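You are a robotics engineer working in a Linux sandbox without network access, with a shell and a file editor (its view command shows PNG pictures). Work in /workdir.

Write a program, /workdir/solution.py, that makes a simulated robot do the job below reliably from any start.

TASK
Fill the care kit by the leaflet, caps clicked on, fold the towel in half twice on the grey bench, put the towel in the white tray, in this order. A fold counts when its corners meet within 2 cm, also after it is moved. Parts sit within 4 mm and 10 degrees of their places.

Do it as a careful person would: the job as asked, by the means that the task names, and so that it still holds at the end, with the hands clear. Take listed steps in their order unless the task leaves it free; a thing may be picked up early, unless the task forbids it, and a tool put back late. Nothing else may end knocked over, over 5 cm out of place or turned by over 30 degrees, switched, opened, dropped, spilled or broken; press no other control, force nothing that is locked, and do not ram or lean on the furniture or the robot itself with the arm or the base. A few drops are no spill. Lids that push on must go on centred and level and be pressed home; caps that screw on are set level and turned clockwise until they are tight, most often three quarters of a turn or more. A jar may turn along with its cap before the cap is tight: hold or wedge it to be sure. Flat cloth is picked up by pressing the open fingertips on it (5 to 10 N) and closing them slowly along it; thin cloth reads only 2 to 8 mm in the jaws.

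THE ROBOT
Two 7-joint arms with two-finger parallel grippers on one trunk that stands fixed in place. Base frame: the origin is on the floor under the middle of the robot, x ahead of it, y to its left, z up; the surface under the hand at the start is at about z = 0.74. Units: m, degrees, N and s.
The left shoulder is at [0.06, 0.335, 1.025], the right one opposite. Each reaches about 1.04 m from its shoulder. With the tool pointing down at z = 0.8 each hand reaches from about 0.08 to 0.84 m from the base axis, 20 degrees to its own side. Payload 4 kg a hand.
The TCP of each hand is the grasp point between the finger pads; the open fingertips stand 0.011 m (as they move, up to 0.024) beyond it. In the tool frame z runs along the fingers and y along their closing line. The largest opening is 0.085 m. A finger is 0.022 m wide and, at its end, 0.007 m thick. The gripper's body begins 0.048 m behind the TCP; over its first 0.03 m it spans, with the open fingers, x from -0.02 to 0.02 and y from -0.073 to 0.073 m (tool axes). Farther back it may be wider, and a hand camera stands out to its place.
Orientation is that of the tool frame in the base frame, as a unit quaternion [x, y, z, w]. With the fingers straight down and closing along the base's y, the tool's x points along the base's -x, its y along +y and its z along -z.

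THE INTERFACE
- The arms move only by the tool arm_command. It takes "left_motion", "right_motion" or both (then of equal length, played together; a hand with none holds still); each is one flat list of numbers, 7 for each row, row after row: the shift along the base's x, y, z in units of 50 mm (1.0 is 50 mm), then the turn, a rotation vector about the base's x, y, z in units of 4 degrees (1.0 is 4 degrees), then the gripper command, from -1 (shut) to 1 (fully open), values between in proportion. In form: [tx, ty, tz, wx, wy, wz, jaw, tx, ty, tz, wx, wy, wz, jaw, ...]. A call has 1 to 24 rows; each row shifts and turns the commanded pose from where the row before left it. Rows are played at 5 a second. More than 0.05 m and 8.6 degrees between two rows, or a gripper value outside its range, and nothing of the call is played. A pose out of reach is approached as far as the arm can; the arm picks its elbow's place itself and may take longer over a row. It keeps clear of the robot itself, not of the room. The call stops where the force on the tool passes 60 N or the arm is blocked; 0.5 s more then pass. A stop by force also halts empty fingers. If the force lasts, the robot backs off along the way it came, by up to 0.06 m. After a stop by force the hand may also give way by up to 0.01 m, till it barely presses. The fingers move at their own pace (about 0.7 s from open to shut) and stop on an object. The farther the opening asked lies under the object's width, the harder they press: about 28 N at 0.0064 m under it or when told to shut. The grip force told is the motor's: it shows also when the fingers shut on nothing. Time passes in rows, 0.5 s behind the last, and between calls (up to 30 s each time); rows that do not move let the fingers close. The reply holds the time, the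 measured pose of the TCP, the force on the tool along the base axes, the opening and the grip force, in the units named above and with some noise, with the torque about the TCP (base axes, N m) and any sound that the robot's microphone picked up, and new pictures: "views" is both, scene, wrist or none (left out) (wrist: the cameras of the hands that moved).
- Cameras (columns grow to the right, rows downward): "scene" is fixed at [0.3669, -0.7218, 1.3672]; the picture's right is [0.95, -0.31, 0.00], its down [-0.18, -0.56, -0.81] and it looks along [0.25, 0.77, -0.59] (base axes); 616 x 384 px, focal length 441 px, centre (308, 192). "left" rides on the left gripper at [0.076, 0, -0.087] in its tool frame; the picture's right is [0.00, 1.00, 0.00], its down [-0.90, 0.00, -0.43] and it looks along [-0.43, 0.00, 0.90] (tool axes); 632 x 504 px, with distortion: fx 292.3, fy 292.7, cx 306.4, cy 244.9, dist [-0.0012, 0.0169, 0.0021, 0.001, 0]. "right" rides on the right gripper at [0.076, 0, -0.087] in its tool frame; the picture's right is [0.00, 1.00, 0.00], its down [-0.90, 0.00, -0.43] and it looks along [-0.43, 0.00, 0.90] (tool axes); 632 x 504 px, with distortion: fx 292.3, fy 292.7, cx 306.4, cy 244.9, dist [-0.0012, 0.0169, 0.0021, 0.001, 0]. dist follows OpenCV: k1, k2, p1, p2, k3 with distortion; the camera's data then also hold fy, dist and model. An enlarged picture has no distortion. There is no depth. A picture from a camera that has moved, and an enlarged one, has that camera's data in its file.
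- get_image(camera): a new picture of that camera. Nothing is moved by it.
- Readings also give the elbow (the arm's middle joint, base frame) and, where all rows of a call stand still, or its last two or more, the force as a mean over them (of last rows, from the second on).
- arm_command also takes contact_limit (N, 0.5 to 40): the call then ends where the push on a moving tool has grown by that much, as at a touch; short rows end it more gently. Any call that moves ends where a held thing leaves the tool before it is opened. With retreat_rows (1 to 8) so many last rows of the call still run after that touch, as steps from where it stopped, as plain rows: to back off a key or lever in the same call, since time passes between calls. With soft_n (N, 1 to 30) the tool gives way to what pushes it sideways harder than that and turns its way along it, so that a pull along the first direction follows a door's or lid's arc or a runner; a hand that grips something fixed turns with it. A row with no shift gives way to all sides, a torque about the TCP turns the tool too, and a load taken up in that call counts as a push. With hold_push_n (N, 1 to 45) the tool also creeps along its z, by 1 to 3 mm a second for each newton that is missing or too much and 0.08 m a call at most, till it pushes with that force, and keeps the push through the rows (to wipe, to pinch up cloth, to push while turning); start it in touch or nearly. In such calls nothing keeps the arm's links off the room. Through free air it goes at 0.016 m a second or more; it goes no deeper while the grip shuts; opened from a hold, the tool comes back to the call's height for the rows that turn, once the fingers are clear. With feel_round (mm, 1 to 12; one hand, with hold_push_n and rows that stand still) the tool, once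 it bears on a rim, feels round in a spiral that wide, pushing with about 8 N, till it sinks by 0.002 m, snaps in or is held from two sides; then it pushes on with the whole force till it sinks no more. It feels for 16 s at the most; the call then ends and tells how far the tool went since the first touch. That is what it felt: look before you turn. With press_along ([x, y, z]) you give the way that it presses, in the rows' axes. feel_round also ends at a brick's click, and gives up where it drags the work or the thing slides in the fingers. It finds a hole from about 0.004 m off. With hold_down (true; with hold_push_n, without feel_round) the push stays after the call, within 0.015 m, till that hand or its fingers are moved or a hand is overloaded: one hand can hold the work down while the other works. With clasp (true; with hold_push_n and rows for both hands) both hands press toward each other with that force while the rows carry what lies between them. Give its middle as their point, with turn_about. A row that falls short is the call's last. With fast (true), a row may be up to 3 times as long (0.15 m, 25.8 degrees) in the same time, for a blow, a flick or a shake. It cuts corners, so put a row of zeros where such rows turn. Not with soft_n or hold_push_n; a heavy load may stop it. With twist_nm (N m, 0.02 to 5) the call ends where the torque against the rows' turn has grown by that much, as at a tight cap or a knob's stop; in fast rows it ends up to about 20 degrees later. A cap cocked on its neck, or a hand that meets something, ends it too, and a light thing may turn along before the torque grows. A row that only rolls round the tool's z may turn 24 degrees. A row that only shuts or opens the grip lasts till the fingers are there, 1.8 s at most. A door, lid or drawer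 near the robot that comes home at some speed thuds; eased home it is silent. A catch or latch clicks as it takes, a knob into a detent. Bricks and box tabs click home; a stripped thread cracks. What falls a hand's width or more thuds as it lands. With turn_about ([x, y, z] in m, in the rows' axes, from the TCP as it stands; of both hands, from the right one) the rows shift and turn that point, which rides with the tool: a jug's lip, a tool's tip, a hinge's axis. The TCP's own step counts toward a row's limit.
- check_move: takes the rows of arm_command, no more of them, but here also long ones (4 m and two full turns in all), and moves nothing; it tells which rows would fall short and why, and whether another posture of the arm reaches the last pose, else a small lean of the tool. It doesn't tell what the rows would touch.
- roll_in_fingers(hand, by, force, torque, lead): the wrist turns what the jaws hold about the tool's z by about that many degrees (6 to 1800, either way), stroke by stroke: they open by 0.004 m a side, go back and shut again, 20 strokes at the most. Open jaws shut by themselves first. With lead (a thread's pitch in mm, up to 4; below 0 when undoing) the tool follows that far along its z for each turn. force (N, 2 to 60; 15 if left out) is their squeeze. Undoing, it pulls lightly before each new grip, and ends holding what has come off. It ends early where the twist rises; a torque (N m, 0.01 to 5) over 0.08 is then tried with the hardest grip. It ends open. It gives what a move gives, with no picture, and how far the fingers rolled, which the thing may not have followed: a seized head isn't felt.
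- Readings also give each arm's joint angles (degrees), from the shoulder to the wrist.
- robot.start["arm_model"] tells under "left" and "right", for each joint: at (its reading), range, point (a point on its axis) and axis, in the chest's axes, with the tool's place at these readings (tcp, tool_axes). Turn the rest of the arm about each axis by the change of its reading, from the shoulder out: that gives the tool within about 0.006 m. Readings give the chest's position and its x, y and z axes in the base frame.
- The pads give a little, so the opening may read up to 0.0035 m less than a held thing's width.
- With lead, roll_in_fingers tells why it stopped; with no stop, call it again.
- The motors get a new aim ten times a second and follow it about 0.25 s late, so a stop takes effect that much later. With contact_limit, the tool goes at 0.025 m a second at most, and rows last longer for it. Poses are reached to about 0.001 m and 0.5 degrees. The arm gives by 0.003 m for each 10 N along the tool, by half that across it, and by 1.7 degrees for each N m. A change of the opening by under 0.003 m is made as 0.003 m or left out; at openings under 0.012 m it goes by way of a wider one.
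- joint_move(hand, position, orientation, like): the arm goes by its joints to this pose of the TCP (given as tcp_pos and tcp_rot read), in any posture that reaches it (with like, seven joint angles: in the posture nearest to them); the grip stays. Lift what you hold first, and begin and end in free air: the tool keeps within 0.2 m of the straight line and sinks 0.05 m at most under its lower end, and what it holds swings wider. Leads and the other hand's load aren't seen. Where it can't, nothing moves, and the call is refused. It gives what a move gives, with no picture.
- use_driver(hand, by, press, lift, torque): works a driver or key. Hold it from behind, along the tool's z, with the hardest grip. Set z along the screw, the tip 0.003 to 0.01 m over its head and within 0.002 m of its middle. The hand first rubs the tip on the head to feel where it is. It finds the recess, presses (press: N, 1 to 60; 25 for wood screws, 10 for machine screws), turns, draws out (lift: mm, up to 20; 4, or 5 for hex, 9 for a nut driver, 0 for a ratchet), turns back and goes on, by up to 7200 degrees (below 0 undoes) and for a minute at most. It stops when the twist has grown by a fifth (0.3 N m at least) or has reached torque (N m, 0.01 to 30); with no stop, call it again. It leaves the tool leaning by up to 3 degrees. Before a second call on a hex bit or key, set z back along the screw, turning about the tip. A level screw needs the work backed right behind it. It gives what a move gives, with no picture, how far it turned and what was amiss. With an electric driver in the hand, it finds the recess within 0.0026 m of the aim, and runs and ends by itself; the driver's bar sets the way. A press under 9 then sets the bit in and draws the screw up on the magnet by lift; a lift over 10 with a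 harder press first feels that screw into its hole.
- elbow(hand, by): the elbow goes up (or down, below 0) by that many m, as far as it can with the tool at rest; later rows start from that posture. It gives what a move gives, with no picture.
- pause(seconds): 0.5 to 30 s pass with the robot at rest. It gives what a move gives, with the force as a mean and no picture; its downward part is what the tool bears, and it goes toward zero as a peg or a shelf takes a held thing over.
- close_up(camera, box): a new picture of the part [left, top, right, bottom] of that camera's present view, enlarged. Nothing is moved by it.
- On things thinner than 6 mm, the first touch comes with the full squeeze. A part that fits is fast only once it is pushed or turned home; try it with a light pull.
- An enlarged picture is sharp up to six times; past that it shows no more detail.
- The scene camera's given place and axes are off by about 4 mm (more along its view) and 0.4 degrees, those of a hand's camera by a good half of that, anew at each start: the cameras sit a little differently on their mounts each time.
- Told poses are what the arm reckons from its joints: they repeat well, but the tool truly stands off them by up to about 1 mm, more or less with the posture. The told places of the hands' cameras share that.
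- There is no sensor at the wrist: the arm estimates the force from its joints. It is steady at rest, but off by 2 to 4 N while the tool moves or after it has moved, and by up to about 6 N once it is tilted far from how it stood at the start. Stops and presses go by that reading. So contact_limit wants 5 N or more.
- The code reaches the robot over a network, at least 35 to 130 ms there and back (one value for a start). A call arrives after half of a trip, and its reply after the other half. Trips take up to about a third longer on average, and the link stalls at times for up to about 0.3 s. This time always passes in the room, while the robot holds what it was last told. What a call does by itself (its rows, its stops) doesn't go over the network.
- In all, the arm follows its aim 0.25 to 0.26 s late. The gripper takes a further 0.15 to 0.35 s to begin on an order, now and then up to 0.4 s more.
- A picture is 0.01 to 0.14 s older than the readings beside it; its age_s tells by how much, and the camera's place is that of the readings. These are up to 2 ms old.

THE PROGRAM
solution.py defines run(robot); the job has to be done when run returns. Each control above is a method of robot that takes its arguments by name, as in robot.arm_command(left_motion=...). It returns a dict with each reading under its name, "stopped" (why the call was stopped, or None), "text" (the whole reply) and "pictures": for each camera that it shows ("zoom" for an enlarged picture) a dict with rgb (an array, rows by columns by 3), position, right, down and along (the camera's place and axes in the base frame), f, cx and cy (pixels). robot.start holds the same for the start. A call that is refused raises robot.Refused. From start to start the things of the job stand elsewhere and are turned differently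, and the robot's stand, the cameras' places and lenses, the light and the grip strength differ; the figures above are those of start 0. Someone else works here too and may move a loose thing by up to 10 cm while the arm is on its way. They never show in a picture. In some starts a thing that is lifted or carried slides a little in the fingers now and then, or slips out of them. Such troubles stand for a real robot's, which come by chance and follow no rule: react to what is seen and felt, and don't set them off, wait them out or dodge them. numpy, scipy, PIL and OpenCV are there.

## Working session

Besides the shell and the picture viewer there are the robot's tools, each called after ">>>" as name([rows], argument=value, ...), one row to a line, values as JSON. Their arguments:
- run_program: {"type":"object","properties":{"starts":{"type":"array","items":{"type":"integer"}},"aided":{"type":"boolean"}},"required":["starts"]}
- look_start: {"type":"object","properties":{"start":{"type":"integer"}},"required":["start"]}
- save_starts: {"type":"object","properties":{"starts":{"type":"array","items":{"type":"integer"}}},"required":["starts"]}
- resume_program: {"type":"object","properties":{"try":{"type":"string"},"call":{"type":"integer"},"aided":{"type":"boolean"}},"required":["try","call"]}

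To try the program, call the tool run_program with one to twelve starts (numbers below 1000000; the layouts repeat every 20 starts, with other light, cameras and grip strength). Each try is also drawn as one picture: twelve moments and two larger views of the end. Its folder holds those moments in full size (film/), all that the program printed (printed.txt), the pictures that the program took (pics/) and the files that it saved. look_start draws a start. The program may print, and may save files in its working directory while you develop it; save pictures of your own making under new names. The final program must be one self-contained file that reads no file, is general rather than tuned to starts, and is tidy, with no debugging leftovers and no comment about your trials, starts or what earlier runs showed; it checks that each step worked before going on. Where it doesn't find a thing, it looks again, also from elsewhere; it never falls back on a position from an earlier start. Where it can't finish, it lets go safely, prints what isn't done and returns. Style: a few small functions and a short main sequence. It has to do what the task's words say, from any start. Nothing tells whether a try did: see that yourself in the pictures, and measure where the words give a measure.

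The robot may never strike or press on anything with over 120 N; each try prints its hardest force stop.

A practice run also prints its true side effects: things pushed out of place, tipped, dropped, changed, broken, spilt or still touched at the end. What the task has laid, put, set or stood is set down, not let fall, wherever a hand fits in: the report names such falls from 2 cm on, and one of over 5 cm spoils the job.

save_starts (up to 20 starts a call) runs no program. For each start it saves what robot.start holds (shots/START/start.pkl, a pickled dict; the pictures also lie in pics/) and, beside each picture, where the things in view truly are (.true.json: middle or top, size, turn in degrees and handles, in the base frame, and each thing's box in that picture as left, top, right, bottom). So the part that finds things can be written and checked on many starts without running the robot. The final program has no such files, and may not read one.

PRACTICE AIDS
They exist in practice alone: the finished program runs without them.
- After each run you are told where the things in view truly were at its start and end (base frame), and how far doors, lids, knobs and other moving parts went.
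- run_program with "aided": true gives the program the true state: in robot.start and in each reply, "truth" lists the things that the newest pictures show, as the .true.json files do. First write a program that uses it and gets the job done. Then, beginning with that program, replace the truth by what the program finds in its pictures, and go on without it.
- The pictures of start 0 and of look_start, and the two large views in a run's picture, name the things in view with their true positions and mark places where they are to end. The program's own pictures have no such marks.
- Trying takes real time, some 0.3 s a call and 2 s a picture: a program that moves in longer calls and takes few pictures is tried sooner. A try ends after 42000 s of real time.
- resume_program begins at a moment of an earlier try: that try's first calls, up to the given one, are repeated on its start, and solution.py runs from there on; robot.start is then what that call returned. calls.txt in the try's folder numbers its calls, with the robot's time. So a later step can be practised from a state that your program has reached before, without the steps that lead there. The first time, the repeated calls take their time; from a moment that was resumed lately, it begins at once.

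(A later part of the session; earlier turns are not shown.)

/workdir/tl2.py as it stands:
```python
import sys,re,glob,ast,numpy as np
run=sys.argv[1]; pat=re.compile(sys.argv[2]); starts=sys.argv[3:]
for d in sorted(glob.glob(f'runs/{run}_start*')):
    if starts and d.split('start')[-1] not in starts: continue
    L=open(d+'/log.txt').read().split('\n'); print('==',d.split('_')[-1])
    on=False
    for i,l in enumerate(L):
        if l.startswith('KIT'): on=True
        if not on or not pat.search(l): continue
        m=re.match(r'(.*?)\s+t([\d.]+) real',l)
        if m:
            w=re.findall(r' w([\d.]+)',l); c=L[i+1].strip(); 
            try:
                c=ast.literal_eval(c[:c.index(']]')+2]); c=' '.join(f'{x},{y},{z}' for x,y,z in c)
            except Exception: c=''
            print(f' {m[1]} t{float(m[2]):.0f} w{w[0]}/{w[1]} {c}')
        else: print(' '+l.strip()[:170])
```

```bash
cd /workdir; python3 tl2.py 048 '^look|SPOILT|anew|Not done|!!|off \[|edge|end \[|gripped|^span|near err' 105 111 112 106 119 | cut -c1-150; tail -1 runs/048_start105/log.txt; grep -h real runs/048_start105/log.txt | tail -1 | cut -c1-40;  ls -la --time-style=full-iso runs/048_start105/log.txt; cat t17.py
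```

```text
== start105
 look area 0.0219 t476 w85.3/84.8 577,-4,2 542,95,1 397,36,2 442,-38,1
 span 0.163
 look area 0.0537 t514 w83.3/84.0 530,-8,16 529,182,5 309,131,1 309,-19,1
 right off [[-28, -1, -22]]
 end [294.0, 162.0] 0 [32.0, 63.0]
 Beginning anew: the near edge is too short
 look area 0.0485 t560 w85.3/85.3 444,-64,11 520,170,8 314,93,1 305,-38,1
 span 0.172
 look area 0.0649 t596 w85.3/83.3 293,-13,10 312,264,1 502,145,9 542,2,9
 right off [[-33, 1, -24]]
 end [280.0, 218.0] 0 [32.0, 118.0]
 edge -0.044 overhang -0.01
 end [268.0, 293.0] 10 [32.0, 155.0]
 edge -0.01 overhang -0.004
 end [310.0, 310.0] 0 [32.0, 164.0]
 edge -0.016 overhang 0.031
 gripped t676 w2.0/1.5 306,50,36 332,247,11 423,350,-101 521,151,7
 left off [[10, 30, 59]]
 span 0.259
 Beginning anew: a corner is not where it should be
 look area 0.0373 t719 w85.3/85.3 470,-38,1 506,177,27 449,342,-2 373,55,3
 Not done: fold the towel twice, put the towel in the tray (dev time limit).
== start106
 look area 0.0225 t245 w85.1/85.1 609,171,4 582,270,1 433,236,2 469,169,1
 span 0.171
 look area 0.0667 t281 w85.1/85.1 717,158,1 624,332,5 393,368,1 448,86,1
 span 0.257
 look area 0.0749 t316 w85.1/83.6 377,154,1 406,430,1 632,431,11 627,152,5
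 Beginning anew: no corner hangs from the left hand
 look area 0.0302 t342 w85.1/85.1 590,222,1 390,347,1 596,367,11 485,196,1
 !! the arm fell short {'left': [0.467, 0.356, 0.762, 167.806, 14.289, -4.687, 0.0], 'right': [0.591, 0.343, 0.761, 212.806, 24.921, 14.75, 0.0]}
 !! the arm fell short {'left': [0.467, 0.356, 0.762, 167.806, 14.289, -4.687, 0.0], 'right': [0.591, 0.343, 0.761, 212.806, 24.921, 14.75, 0.0]}
 span 0.126
 look area 0.0693 t381 w83.6/83.6 381,410,2 653,380,1 672,161,19 396,227,3
 right off [[-23, 3, 6]]
 end [348.0, 356.0] 12 [33.0, 72.0]
 Beginning anew: the near edge is too short
 look area 0.0542 t420 w85.1/85.1 346,358,2 612,324,1 576,128,5 389,189,1
 Not done: fold the towel twice, put the towel in the tray (dev time limit).
== start111
 look area 0.0226 t258 w85.1/85.1 445,-44,1 458,54,1 290,58,1 308,-30,1
 span 0.141
 look area 0.0603 t297 w83.5/83.3 542,-30,14 560,121,5 315,193,2 341,-98,1
 right off [[-24, 1, -21]]
 end [292.0, 146.0] 9 [32.0, 134.0]
 edge -0.049 overhang 0.011
 end [260.0, 265.0] 11 [33.0, 178.0]
 edge 0.111 overhang 0.004
 end [334.0, 204.0] -7 [32.0, 105.0]
 !! stopped in row 6 (right hand): the held thing left the tool; the commanded pose is now the measured one {'right': [0.338, -0.005, 0.779, 180.0, 0.
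 edge -0.034 overhang 0.004
 Beginning anew: the left corner does not come out
 look area 0.0474 t382 w85.1/85.1 562,84,1 572,270,-112 291,270,-122 282,93,1
 span 0.134
 look area 0.0605 t420 w82.8/85.1 309,-75,21 372,142,4 427,132,10 561,-46,13
 span 0.197
 look area 0.0705 t455 w84.9/85.1 580,-82,6 293,-94,1 317,90,2 568,178,16
 Not done: fold the towel twice, put the towel in the tray (dev time limit).
== start112
 look area 0.0220 t241 w85.2/85.2 533,32,3 544,137,1 391,149,2 400,61,1
 span 0.175
 look area 0.0657 t280 w84.0/84.0 541,-13,19 527,188,9 292,225,1 347,-62,1
 right off [[-25, 10, -23]]
 end [290.0, 187.0] 10 [32.0, 137.0]
 edge 0.013 overhang -0.0
 end [206.0, 235.0] 25 [13.0, 127.0]
 edge -0.035 overhang 0.006
 end [276.0, 310.0] 8 [32.0, 168.0]
 edge -0.058 overhang -0.008
 Beginning anew: the left corner does not come out
 look area 0.0730 t359 w84.9/85.2 592,91,1 512,331,-55 245,288,2 323,13,1
 right off [[-26, 3, -21]]
 end [240.0, 248.0] 18 [33.0, 132.0]
 edge 0.112 overhang 0.021
 end [308.0, 186.0] 1 [32.0, 39.0]
 Beginning anew: the near edge is too short
 look area 0.0530 t411 w85.2/85.2 585,67,1 470,339,-5 354,129,2 313,29,1
 span 0.258
 look area 0.0812 t448 w84.9/85.2 561,284,1 286,274,11 291,-24,2 573,-10,1
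 Not done: fold the towel twice, put the towel in the tray (dev time limit).
== start119
 look area 0.0227 t260 w85.3/84.7 542,80,6 562,176,1 392,190,1 406,98,1
 span 0.141
 look area 0.0643 t299 w85.3/83.5 597,75,8 606,220,1 354,293,1 374,2,1
 right off [[-26, 9, -20]]
 end [340.0, 253.0] 5 [32.0, 138.0]
 edge 0.083 overhang 0.005
 end [343.0, 296.0] -10 [32.0, 98.0]
 !! stopped in row 7 (right hand): the held thing left the tool; the commanded pose is now the measured one {'right': [0.338, 0.094, 0.779, 180.0, 0.0
 edge 8.69 overhang -9.359
 end [389.0, 362.0] -17 [33.0, 171.0]
 edge 8.69 overhang -9.359
 Beginning anew: the left corner does not come out
 Not done: fold the towel twice, put the towel in the tray (the towel was not found on the bench).
Not done: fold the towel twice, put the towel in the tray (dev time limit).
look area 0.0373 t718.7 real3453 stop=No
-rw-r--r-- 1 agent agent 21645 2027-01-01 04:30:10.531252471 +0000 runs/048_start105/log.txt
# plan views of look k for starts, 6 per row: t17.py RUN k half starts...
from t9 import *
import pickle
run=sys.argv[1]; k=int(sys.argv[2]); half=float(sys.argv[3]); ims=[];lab=[]
for s in map(int,sys.argv[4:]):
    cache=f'/tmp/looks_{run}_{s}.pkl'
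    if not os.path.exists(cache): pickle.dump(looks(run,s),open(cache,'wb'))
    L=pickle.load(open(cache,'rb'))
    if len(L)<=k: continue
    no,p,pts,area,own=L[k]; plan=Plan((pts.min(0)+pts.max(0))/2,half,half/200,0.744); im=plan.draw(p,p['rgb'][:,:,::-1].copy()); px=lambda q:tuple(plan.index(q).astype(int)[::-1].tolist())
    for j,o in enumerate(own): cv2.circle(im,px(o),4,[(0,0,255),(0,255,0),(255,0,0),(255,0,255)][j],-1)
    ims.append(im); lab.append(f'{s} a{area*1000:.0f}')
cv2.imwrite('viz/a.png',mont(ims,4,1,lab))
```

```bash
cd /workdir; python3 z2.py 6 320 '048_100,103,110,115:find:left:w'
```

```text
30
```

View /workdir/viz/a.png

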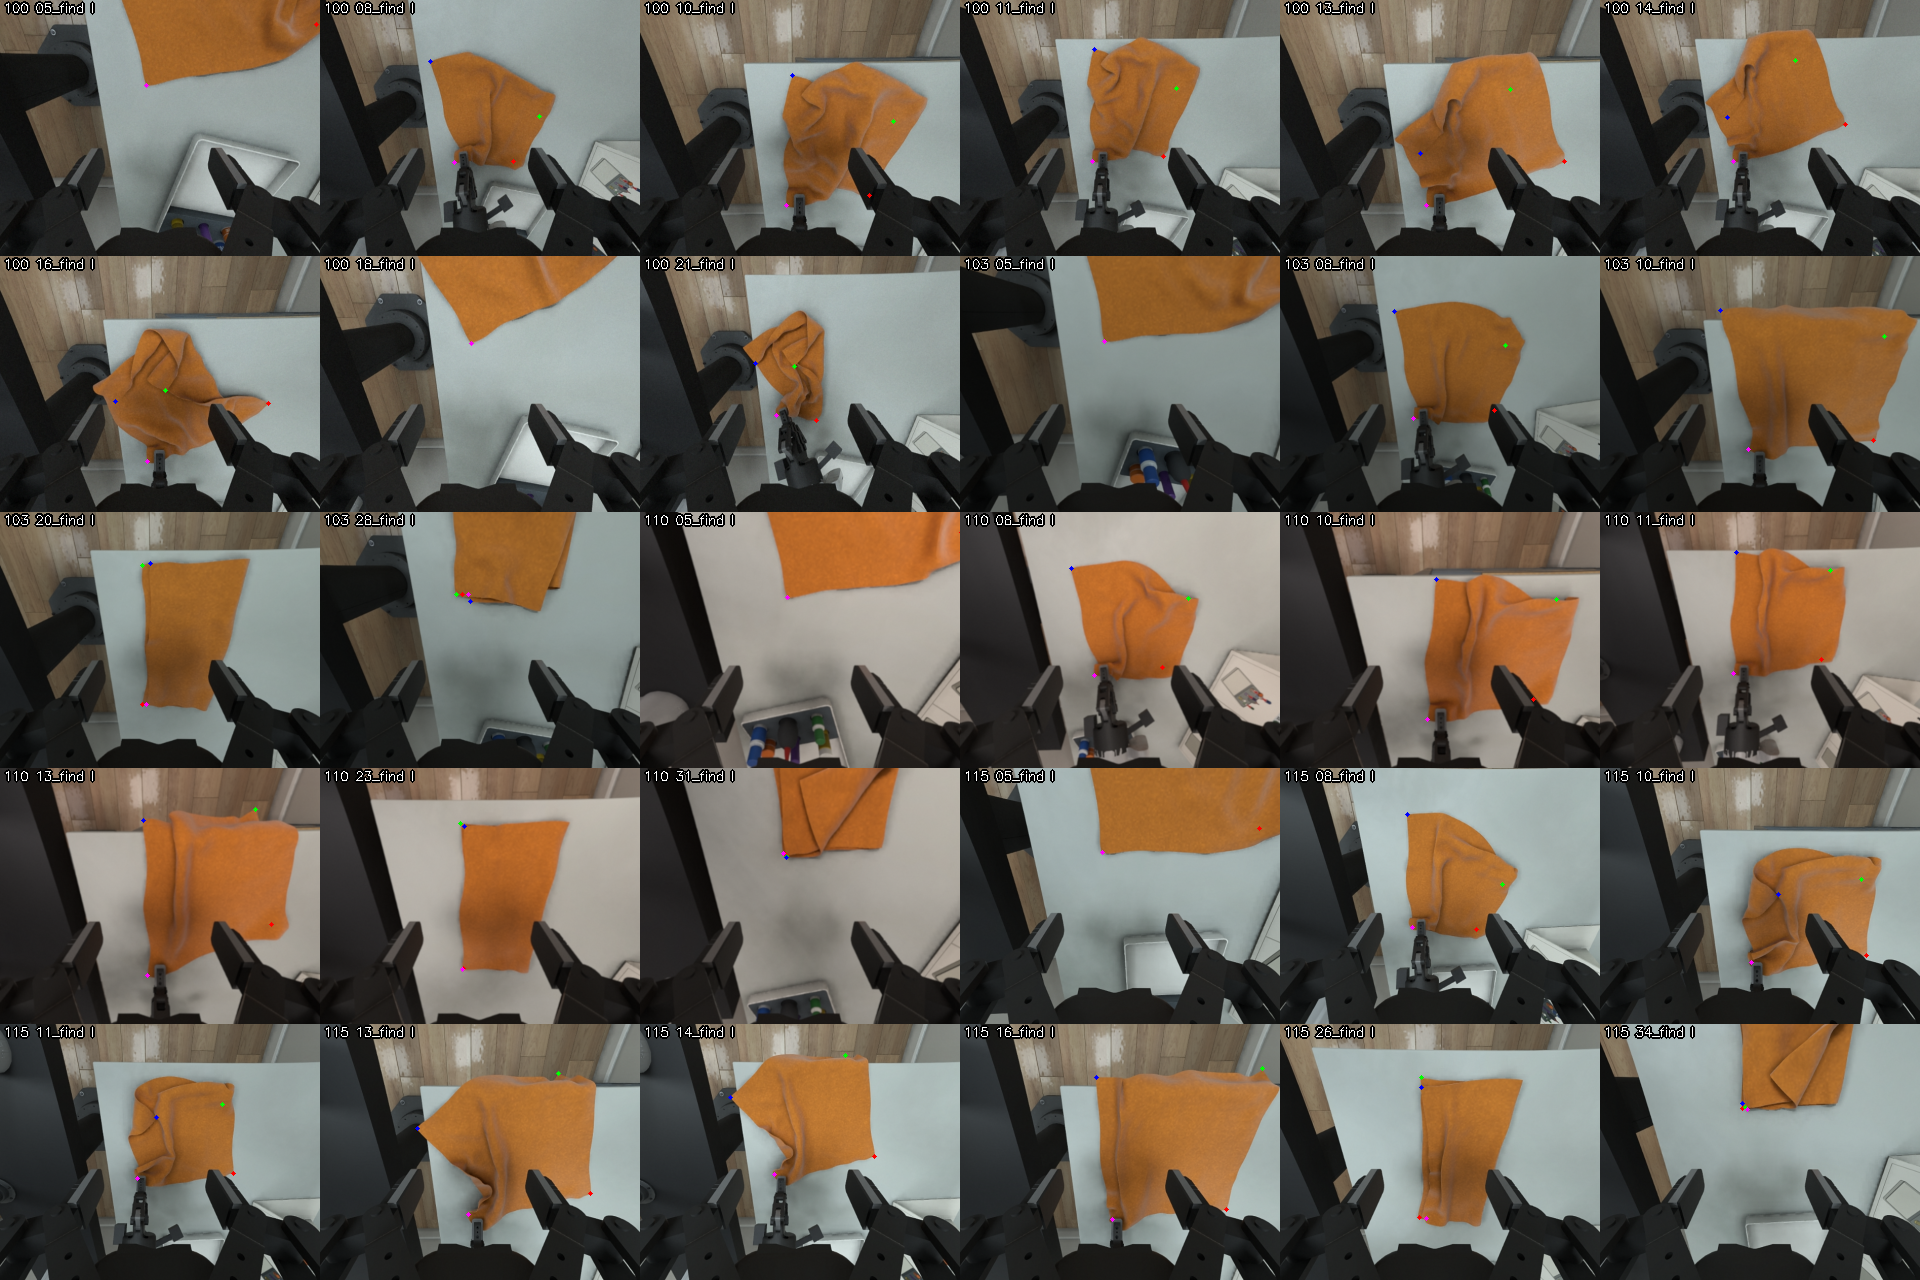

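```bash
cd /workdir; python3 - <<'E'
import glob
for s in (103,108,110,115):
    print(s,[f.split('snap_')[-1][:-4] for f in sorted(glob.glob(f'runs/048_start{s}/snap_*.pkl'))][-24:])
E
python3 z2.py 8 240 '048_103,108,110,115:landed|off|over|offered|both|passed|laid:scene'
```

```text
103 ['12_gripped', '13_lifted', '14_drawn', '15_arc', '16_arc', '17_landed', '18_off', '19_FOLD1', '20_find', '21_slid', '22_under', '23_gripped', '24_arc2', '25_arc2', '26_over', '27_off', '28_find', '29_FOLD2', '30_slid', '31_under', '32_gripped', '33_slid', '34_under', '35_gripped']
108 ['26_arc', '27_landed', '28_off', '29_FOLD1', '30_find', '31_slid', '32_under', '33_gripped', '34_arc2', '35_arc2', '36_over', '37_off', '38_find', '39_FOLD2', '40_slid', '41_under', '42_gripped', '43_offered', '44_both', '45_passed', '46_overtray', '47_laid', '48_off', '49_END']
110 ['19_arc', '20_landed', '21_off', '22_FOLD1', '23_find', '24_slid', '25_under', '26_gripped', '27_arc2', '28_arc2', '29_over', '30_off', '31_find', '32_FOLD2', '33_slid', '34_under', '35_gripped', '36_offered', '37_both', '38_passed', '39_overtray', '40_laid', '41_off', '42_END']
115 ['18_gripped', '19_lifted', '20_drawn', '21_arc', '22_arc', '23_landed', '24_off', '25_FOLD1', '26_find', '27_slid', '28_under', '29_gripped', '30_arc2', '31_arc2', '32_over', '33_off', '34_find', '35_FOLD2', '36_slid', '37_under', '38_gripped', '39_slid', '40_under', '41_gripped']
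32
```

View /workdir/viz/a.png

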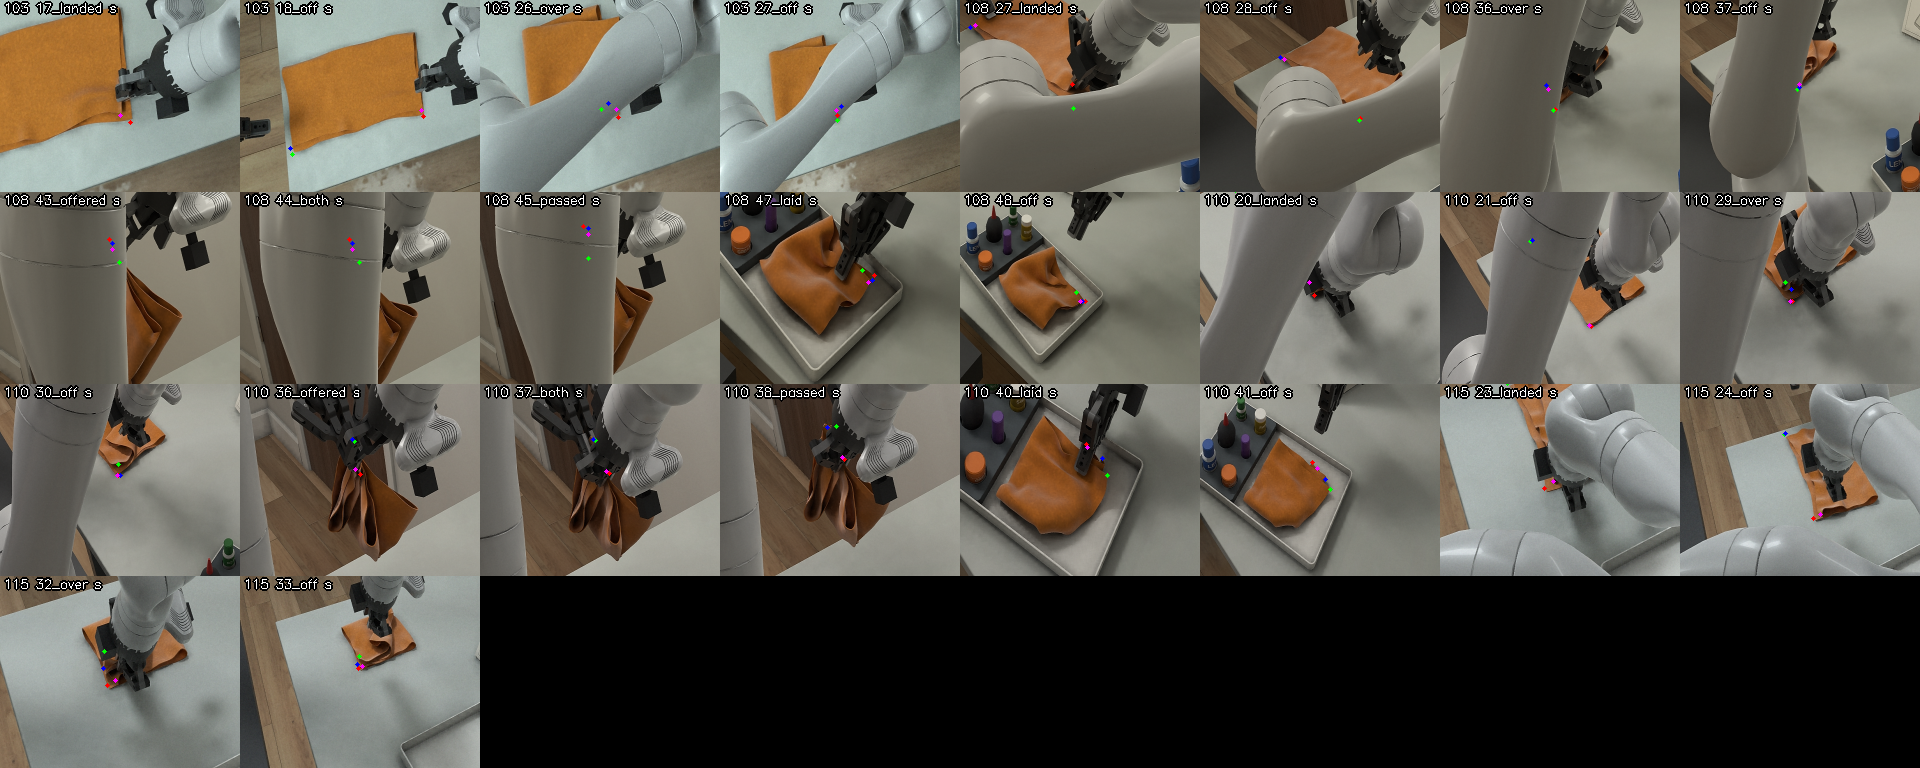

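```bash
cd /workdir; python3 z2.py 8 240 '048_103,108,110,115:under|arc2|FOLD2:left:w' '045_40,41,43,57:arc2|FOLD2:left:w' '047_60,63,68:arc2|FOLD2:left:w'
```

```text
32
```

View /workdir/viz/a.png

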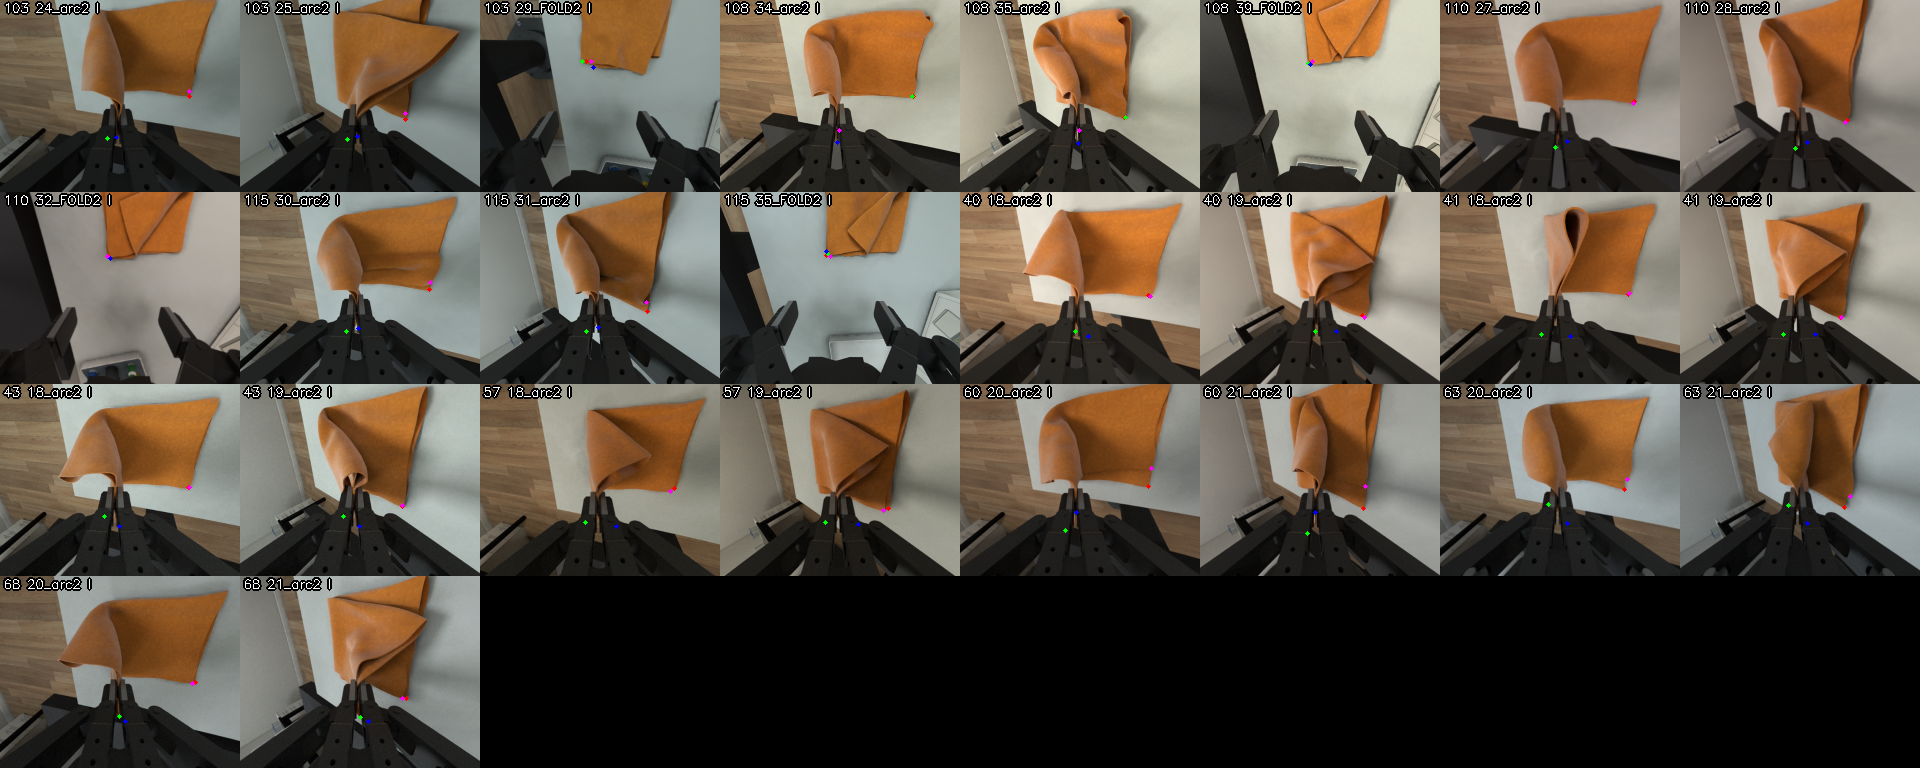

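```bash
cd /workdir; for s in 103 115 110; do echo == $s; awk '/^FOLD2/{on=1} on' runs/048_start$s/log.txt | grep -E -A1 "^(FOLD2|slid|under|gripped)|!!|heard" | grep -v "^--" | sed -E 's/real[0-9]+ stop=None//; s/\|r .*//' | head -16 | cut -c1-150; grep -B1 "^FOLD2" runs/048_start$s/log.txt | head -1; done; python3 z2.py 6 300 '048_103,115,110,108:slid|gripped:scene' >/dev/null; python3 z2.py 6 300 '048_103:(30|32|33|35)_\w+:scene' '048_115:(36|38)_\w+:scene' '048_110:(33|35)_\w+:scene' '048_108:(40|42)_\w+:scene' '048_103,115:FOLD2:left'
```

```text
== 103
FOLD2      t426.1  |l [0.447, 0.012, 0.892] F[0.8, 0.6, 0.0] w85.3 
      [[426, 46, 1], [417, 47, 8], [439, 35, 2], [436, 46, 3]] 0.28 0.764
slid       t437.4  |l [0.474, 0.291, 0.836] F[-0.6, 0.2, 0.0] w85.3 
      [[414, 326, -13], [418, 343, -16], [406, 320, -1], [417, 321, -4]] 0.27 0.765
under      t445.2  |l [0.442, 0.316, 0.778] F[0.2, -1.7, 0.3] w69.4 
      [[416, 331, 6], [418, 341, 19], [407, 322, 6], [417, 323, 8]] 0.28 0.777
gripped    t450.1  |l [0.442, 0.335, 0.748] F[-0.3, -1.9, 3.9] w11.9 
      [[416, 333, 6], [419, 329, 11], [407, 325, 9], [418, 326, 5]] 0.28 0.765
slid       t464.3  |l [0.473, 0.298, 0.835] F[-0.1, -0.7, -1.9] w84.7 
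      [[413, 325, -25], [418, 335, -36], [405, 323, -14], [416, 325, -15]] 0.25 0.765
under      t471.9  |l [0.442, 0.316, 0.778] F[-0.8, -2.8, 0.2] w70.7 
      [[415, 311, 5], [421, 315, -5], [407, 318, 26], [419, 320, 21]] 0.24 0.78
gripped    t476.6  |l [0.442, 0.334, 0.749] F[-0.9, -2.1, 6.2] w13.3 
      [[418, 299, 1], [430, 319, -1], [409, 335, 14], [421, 333, 3]] 0.23 0.766
   corner [([415.0, 47.0], 108, 0.26), ([445.0, 34.0], 151, 0.0)]
== 115
FOLD2      t501.6  |l [0.419, 0.014, 0.892] F[0.9, 3.0, -0.6] w84.8 
      [[398, 44, 1], [404, 50, 22], [398, 52, 4], [406, 43, 3]] 0.25 0.777
slid       t512.7  |l [0.456, 0.292, 0.837] F[0.8, 1.8, -0.4] w84.8 
      [[381, 315, -97], [435, 329, -175], [417, 304, -154], [386, 313, -100]] 0.16 0.762
under      t520.5  |l [0.424, 0.318, 0.779] F[-3.0, -1.9, -0.2] w70.7 
      [[533, 546, -736], [476, 337, -710], [437, 342, -739], [490, 395, -720]] 0.39 0.059
gripped    t525.1  |l [0.425, 0.335, 0.748] F[-0.2, -1.4, -1.1] w0.0 
      [[533, 546, -736], [476, 337, -710], [437, 342, -739], [490, 395, -720]] 0.39 0.059
slid       t539.8  |l [0.456, 0.299, 0.836] F[-1.0, 0.9, 0.4] w85.2 
      [[533, 546, -736], [476, 337, -710], [437, 342, -739], [490, 395, -720]] 0.39 0.059
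under      t547.5  |l [0.425, 0.318, 0.778] F[-0.6, 1.0, -2.2] w70.0 
      [[533, 546, -736], [476, 337, -710], [437, 342, -739], [490, 395, -720]] 0.39 0.059
gripped    t552.2  |l [0.425, 0.336, 0.747] F[-0.6, 0.4, -0.9] w0.0 
      [[533, 546, -736], [476, 337, -710], [437, 342, -739], [490, 395, -720]] 0.39 0.059
   corner [([397.0, 46.0], 89, 0.91)]
== 110
FOLD2      t470.8  |l [0.341, -0.038, 0.892] F[-0.1, 0.3, 0.5] w85.3 
      [[324, -7, 1], [328, -5, 24], [327, -11, 3], [322, -6, 3]] 0.25 0.776
slid       t481.6  |l [0.384, 0.244, 0.835] F[0.7, 0.1, -0.2] w85.3 
      [[325, 272, -44], [332, 297, -28], [322, 274, -35], [327, 277, -43]] 0.21 0.778
under      t489.2  |l [0.352, 0.269, 0.778] F[0.6, -2.2, -1.6] w69.4 
      [[324, 267, -9], [330, 284, 10], [323, 271, 7], [326, 267, -4]] 0.22 0.776
gripped    t494.0  |l [0.352, 0.288, 0.75] F[1.9, 1.6, 6.4] w5.1 
      [[321, 269, -5], [332, 289, 14], [335, 292, 13], [325, 274, -9]] 0.23 0.778
   corner [([323.0, -5.0], 89, 0.74)]
12
```

View /workdir/viz/a.png

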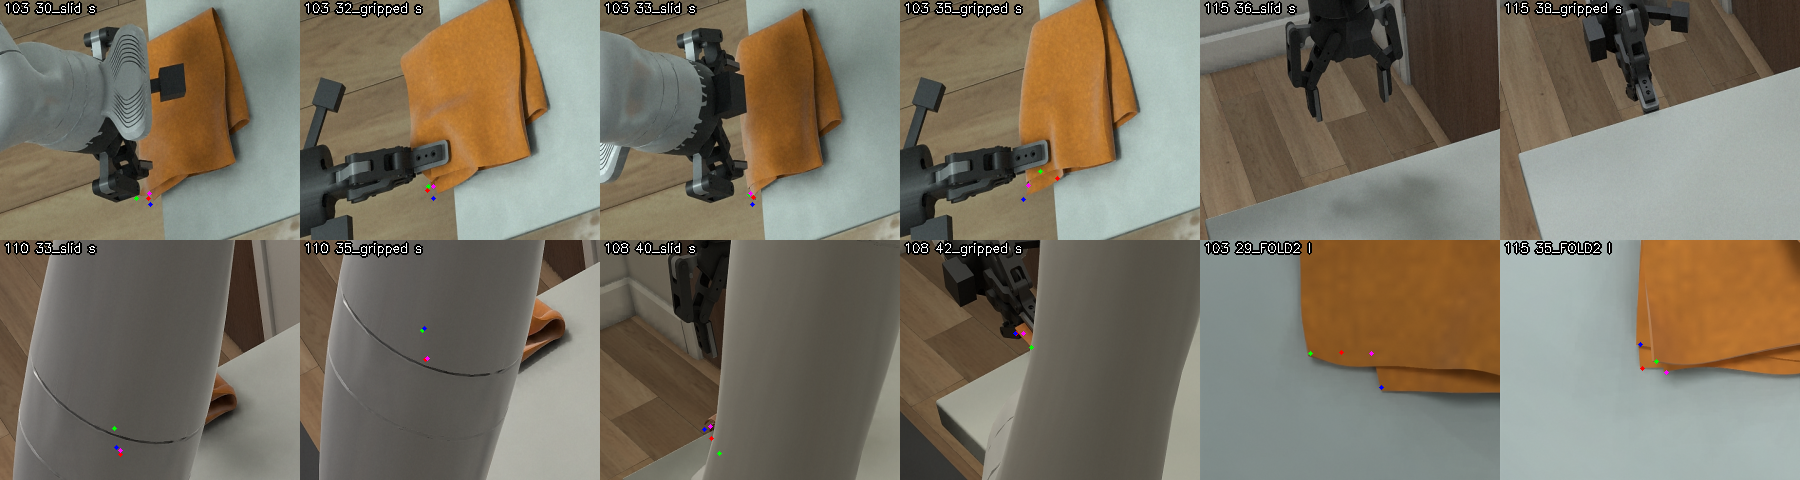

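```bash
cd /workdir
ls runs | sed 's/_start.*//' | uniq | tr '\n' ' '; grep -l -i "straddle\|carried\|laid" runs/04[1-4]_start*/log.txt; grep -n "def carry_to\|def put_in\|def stow\|straddle" old_c_towel[567].py exp_towel[567].py | head -20
```

```text
002 003 004 005 006 007 008 009 010 011 012 013 014 015 016 017 018 019 020 021 022 023 024 025 026 027 028 029 030 031 032 033 034 035 036 037 038 039 040 041 042 043 044 045 046 047 048 runs/041_start0/log.txt
runs/041_start1/log.txt
runs/041_start10/log.txt
runs/041_start11/log.txt
runs/041_start13/log.txt
runs/041_start18/log.txt
runs/041_start19/log.txt
runs/041_start2/log.txt
runs/041_start5/log.txt
runs/041_start6/log.txt
runs/041_start7/log.txt
runs/041_start8/log.txt
runs/042_start0/log.txt
runs/042_start1/log.txt
runs/042_start10/log.txt
runs/042_start11/log.txt
runs/042_start13/log.txt
runs/042_start18/log.txt
runs/042_start19/log.txt
runs/042_start2/log.txt
runs/042_start5/log.txt
runs/042_start6/log.txt
runs/042_start7/log.txt
runs/042_start8/log.txt
```

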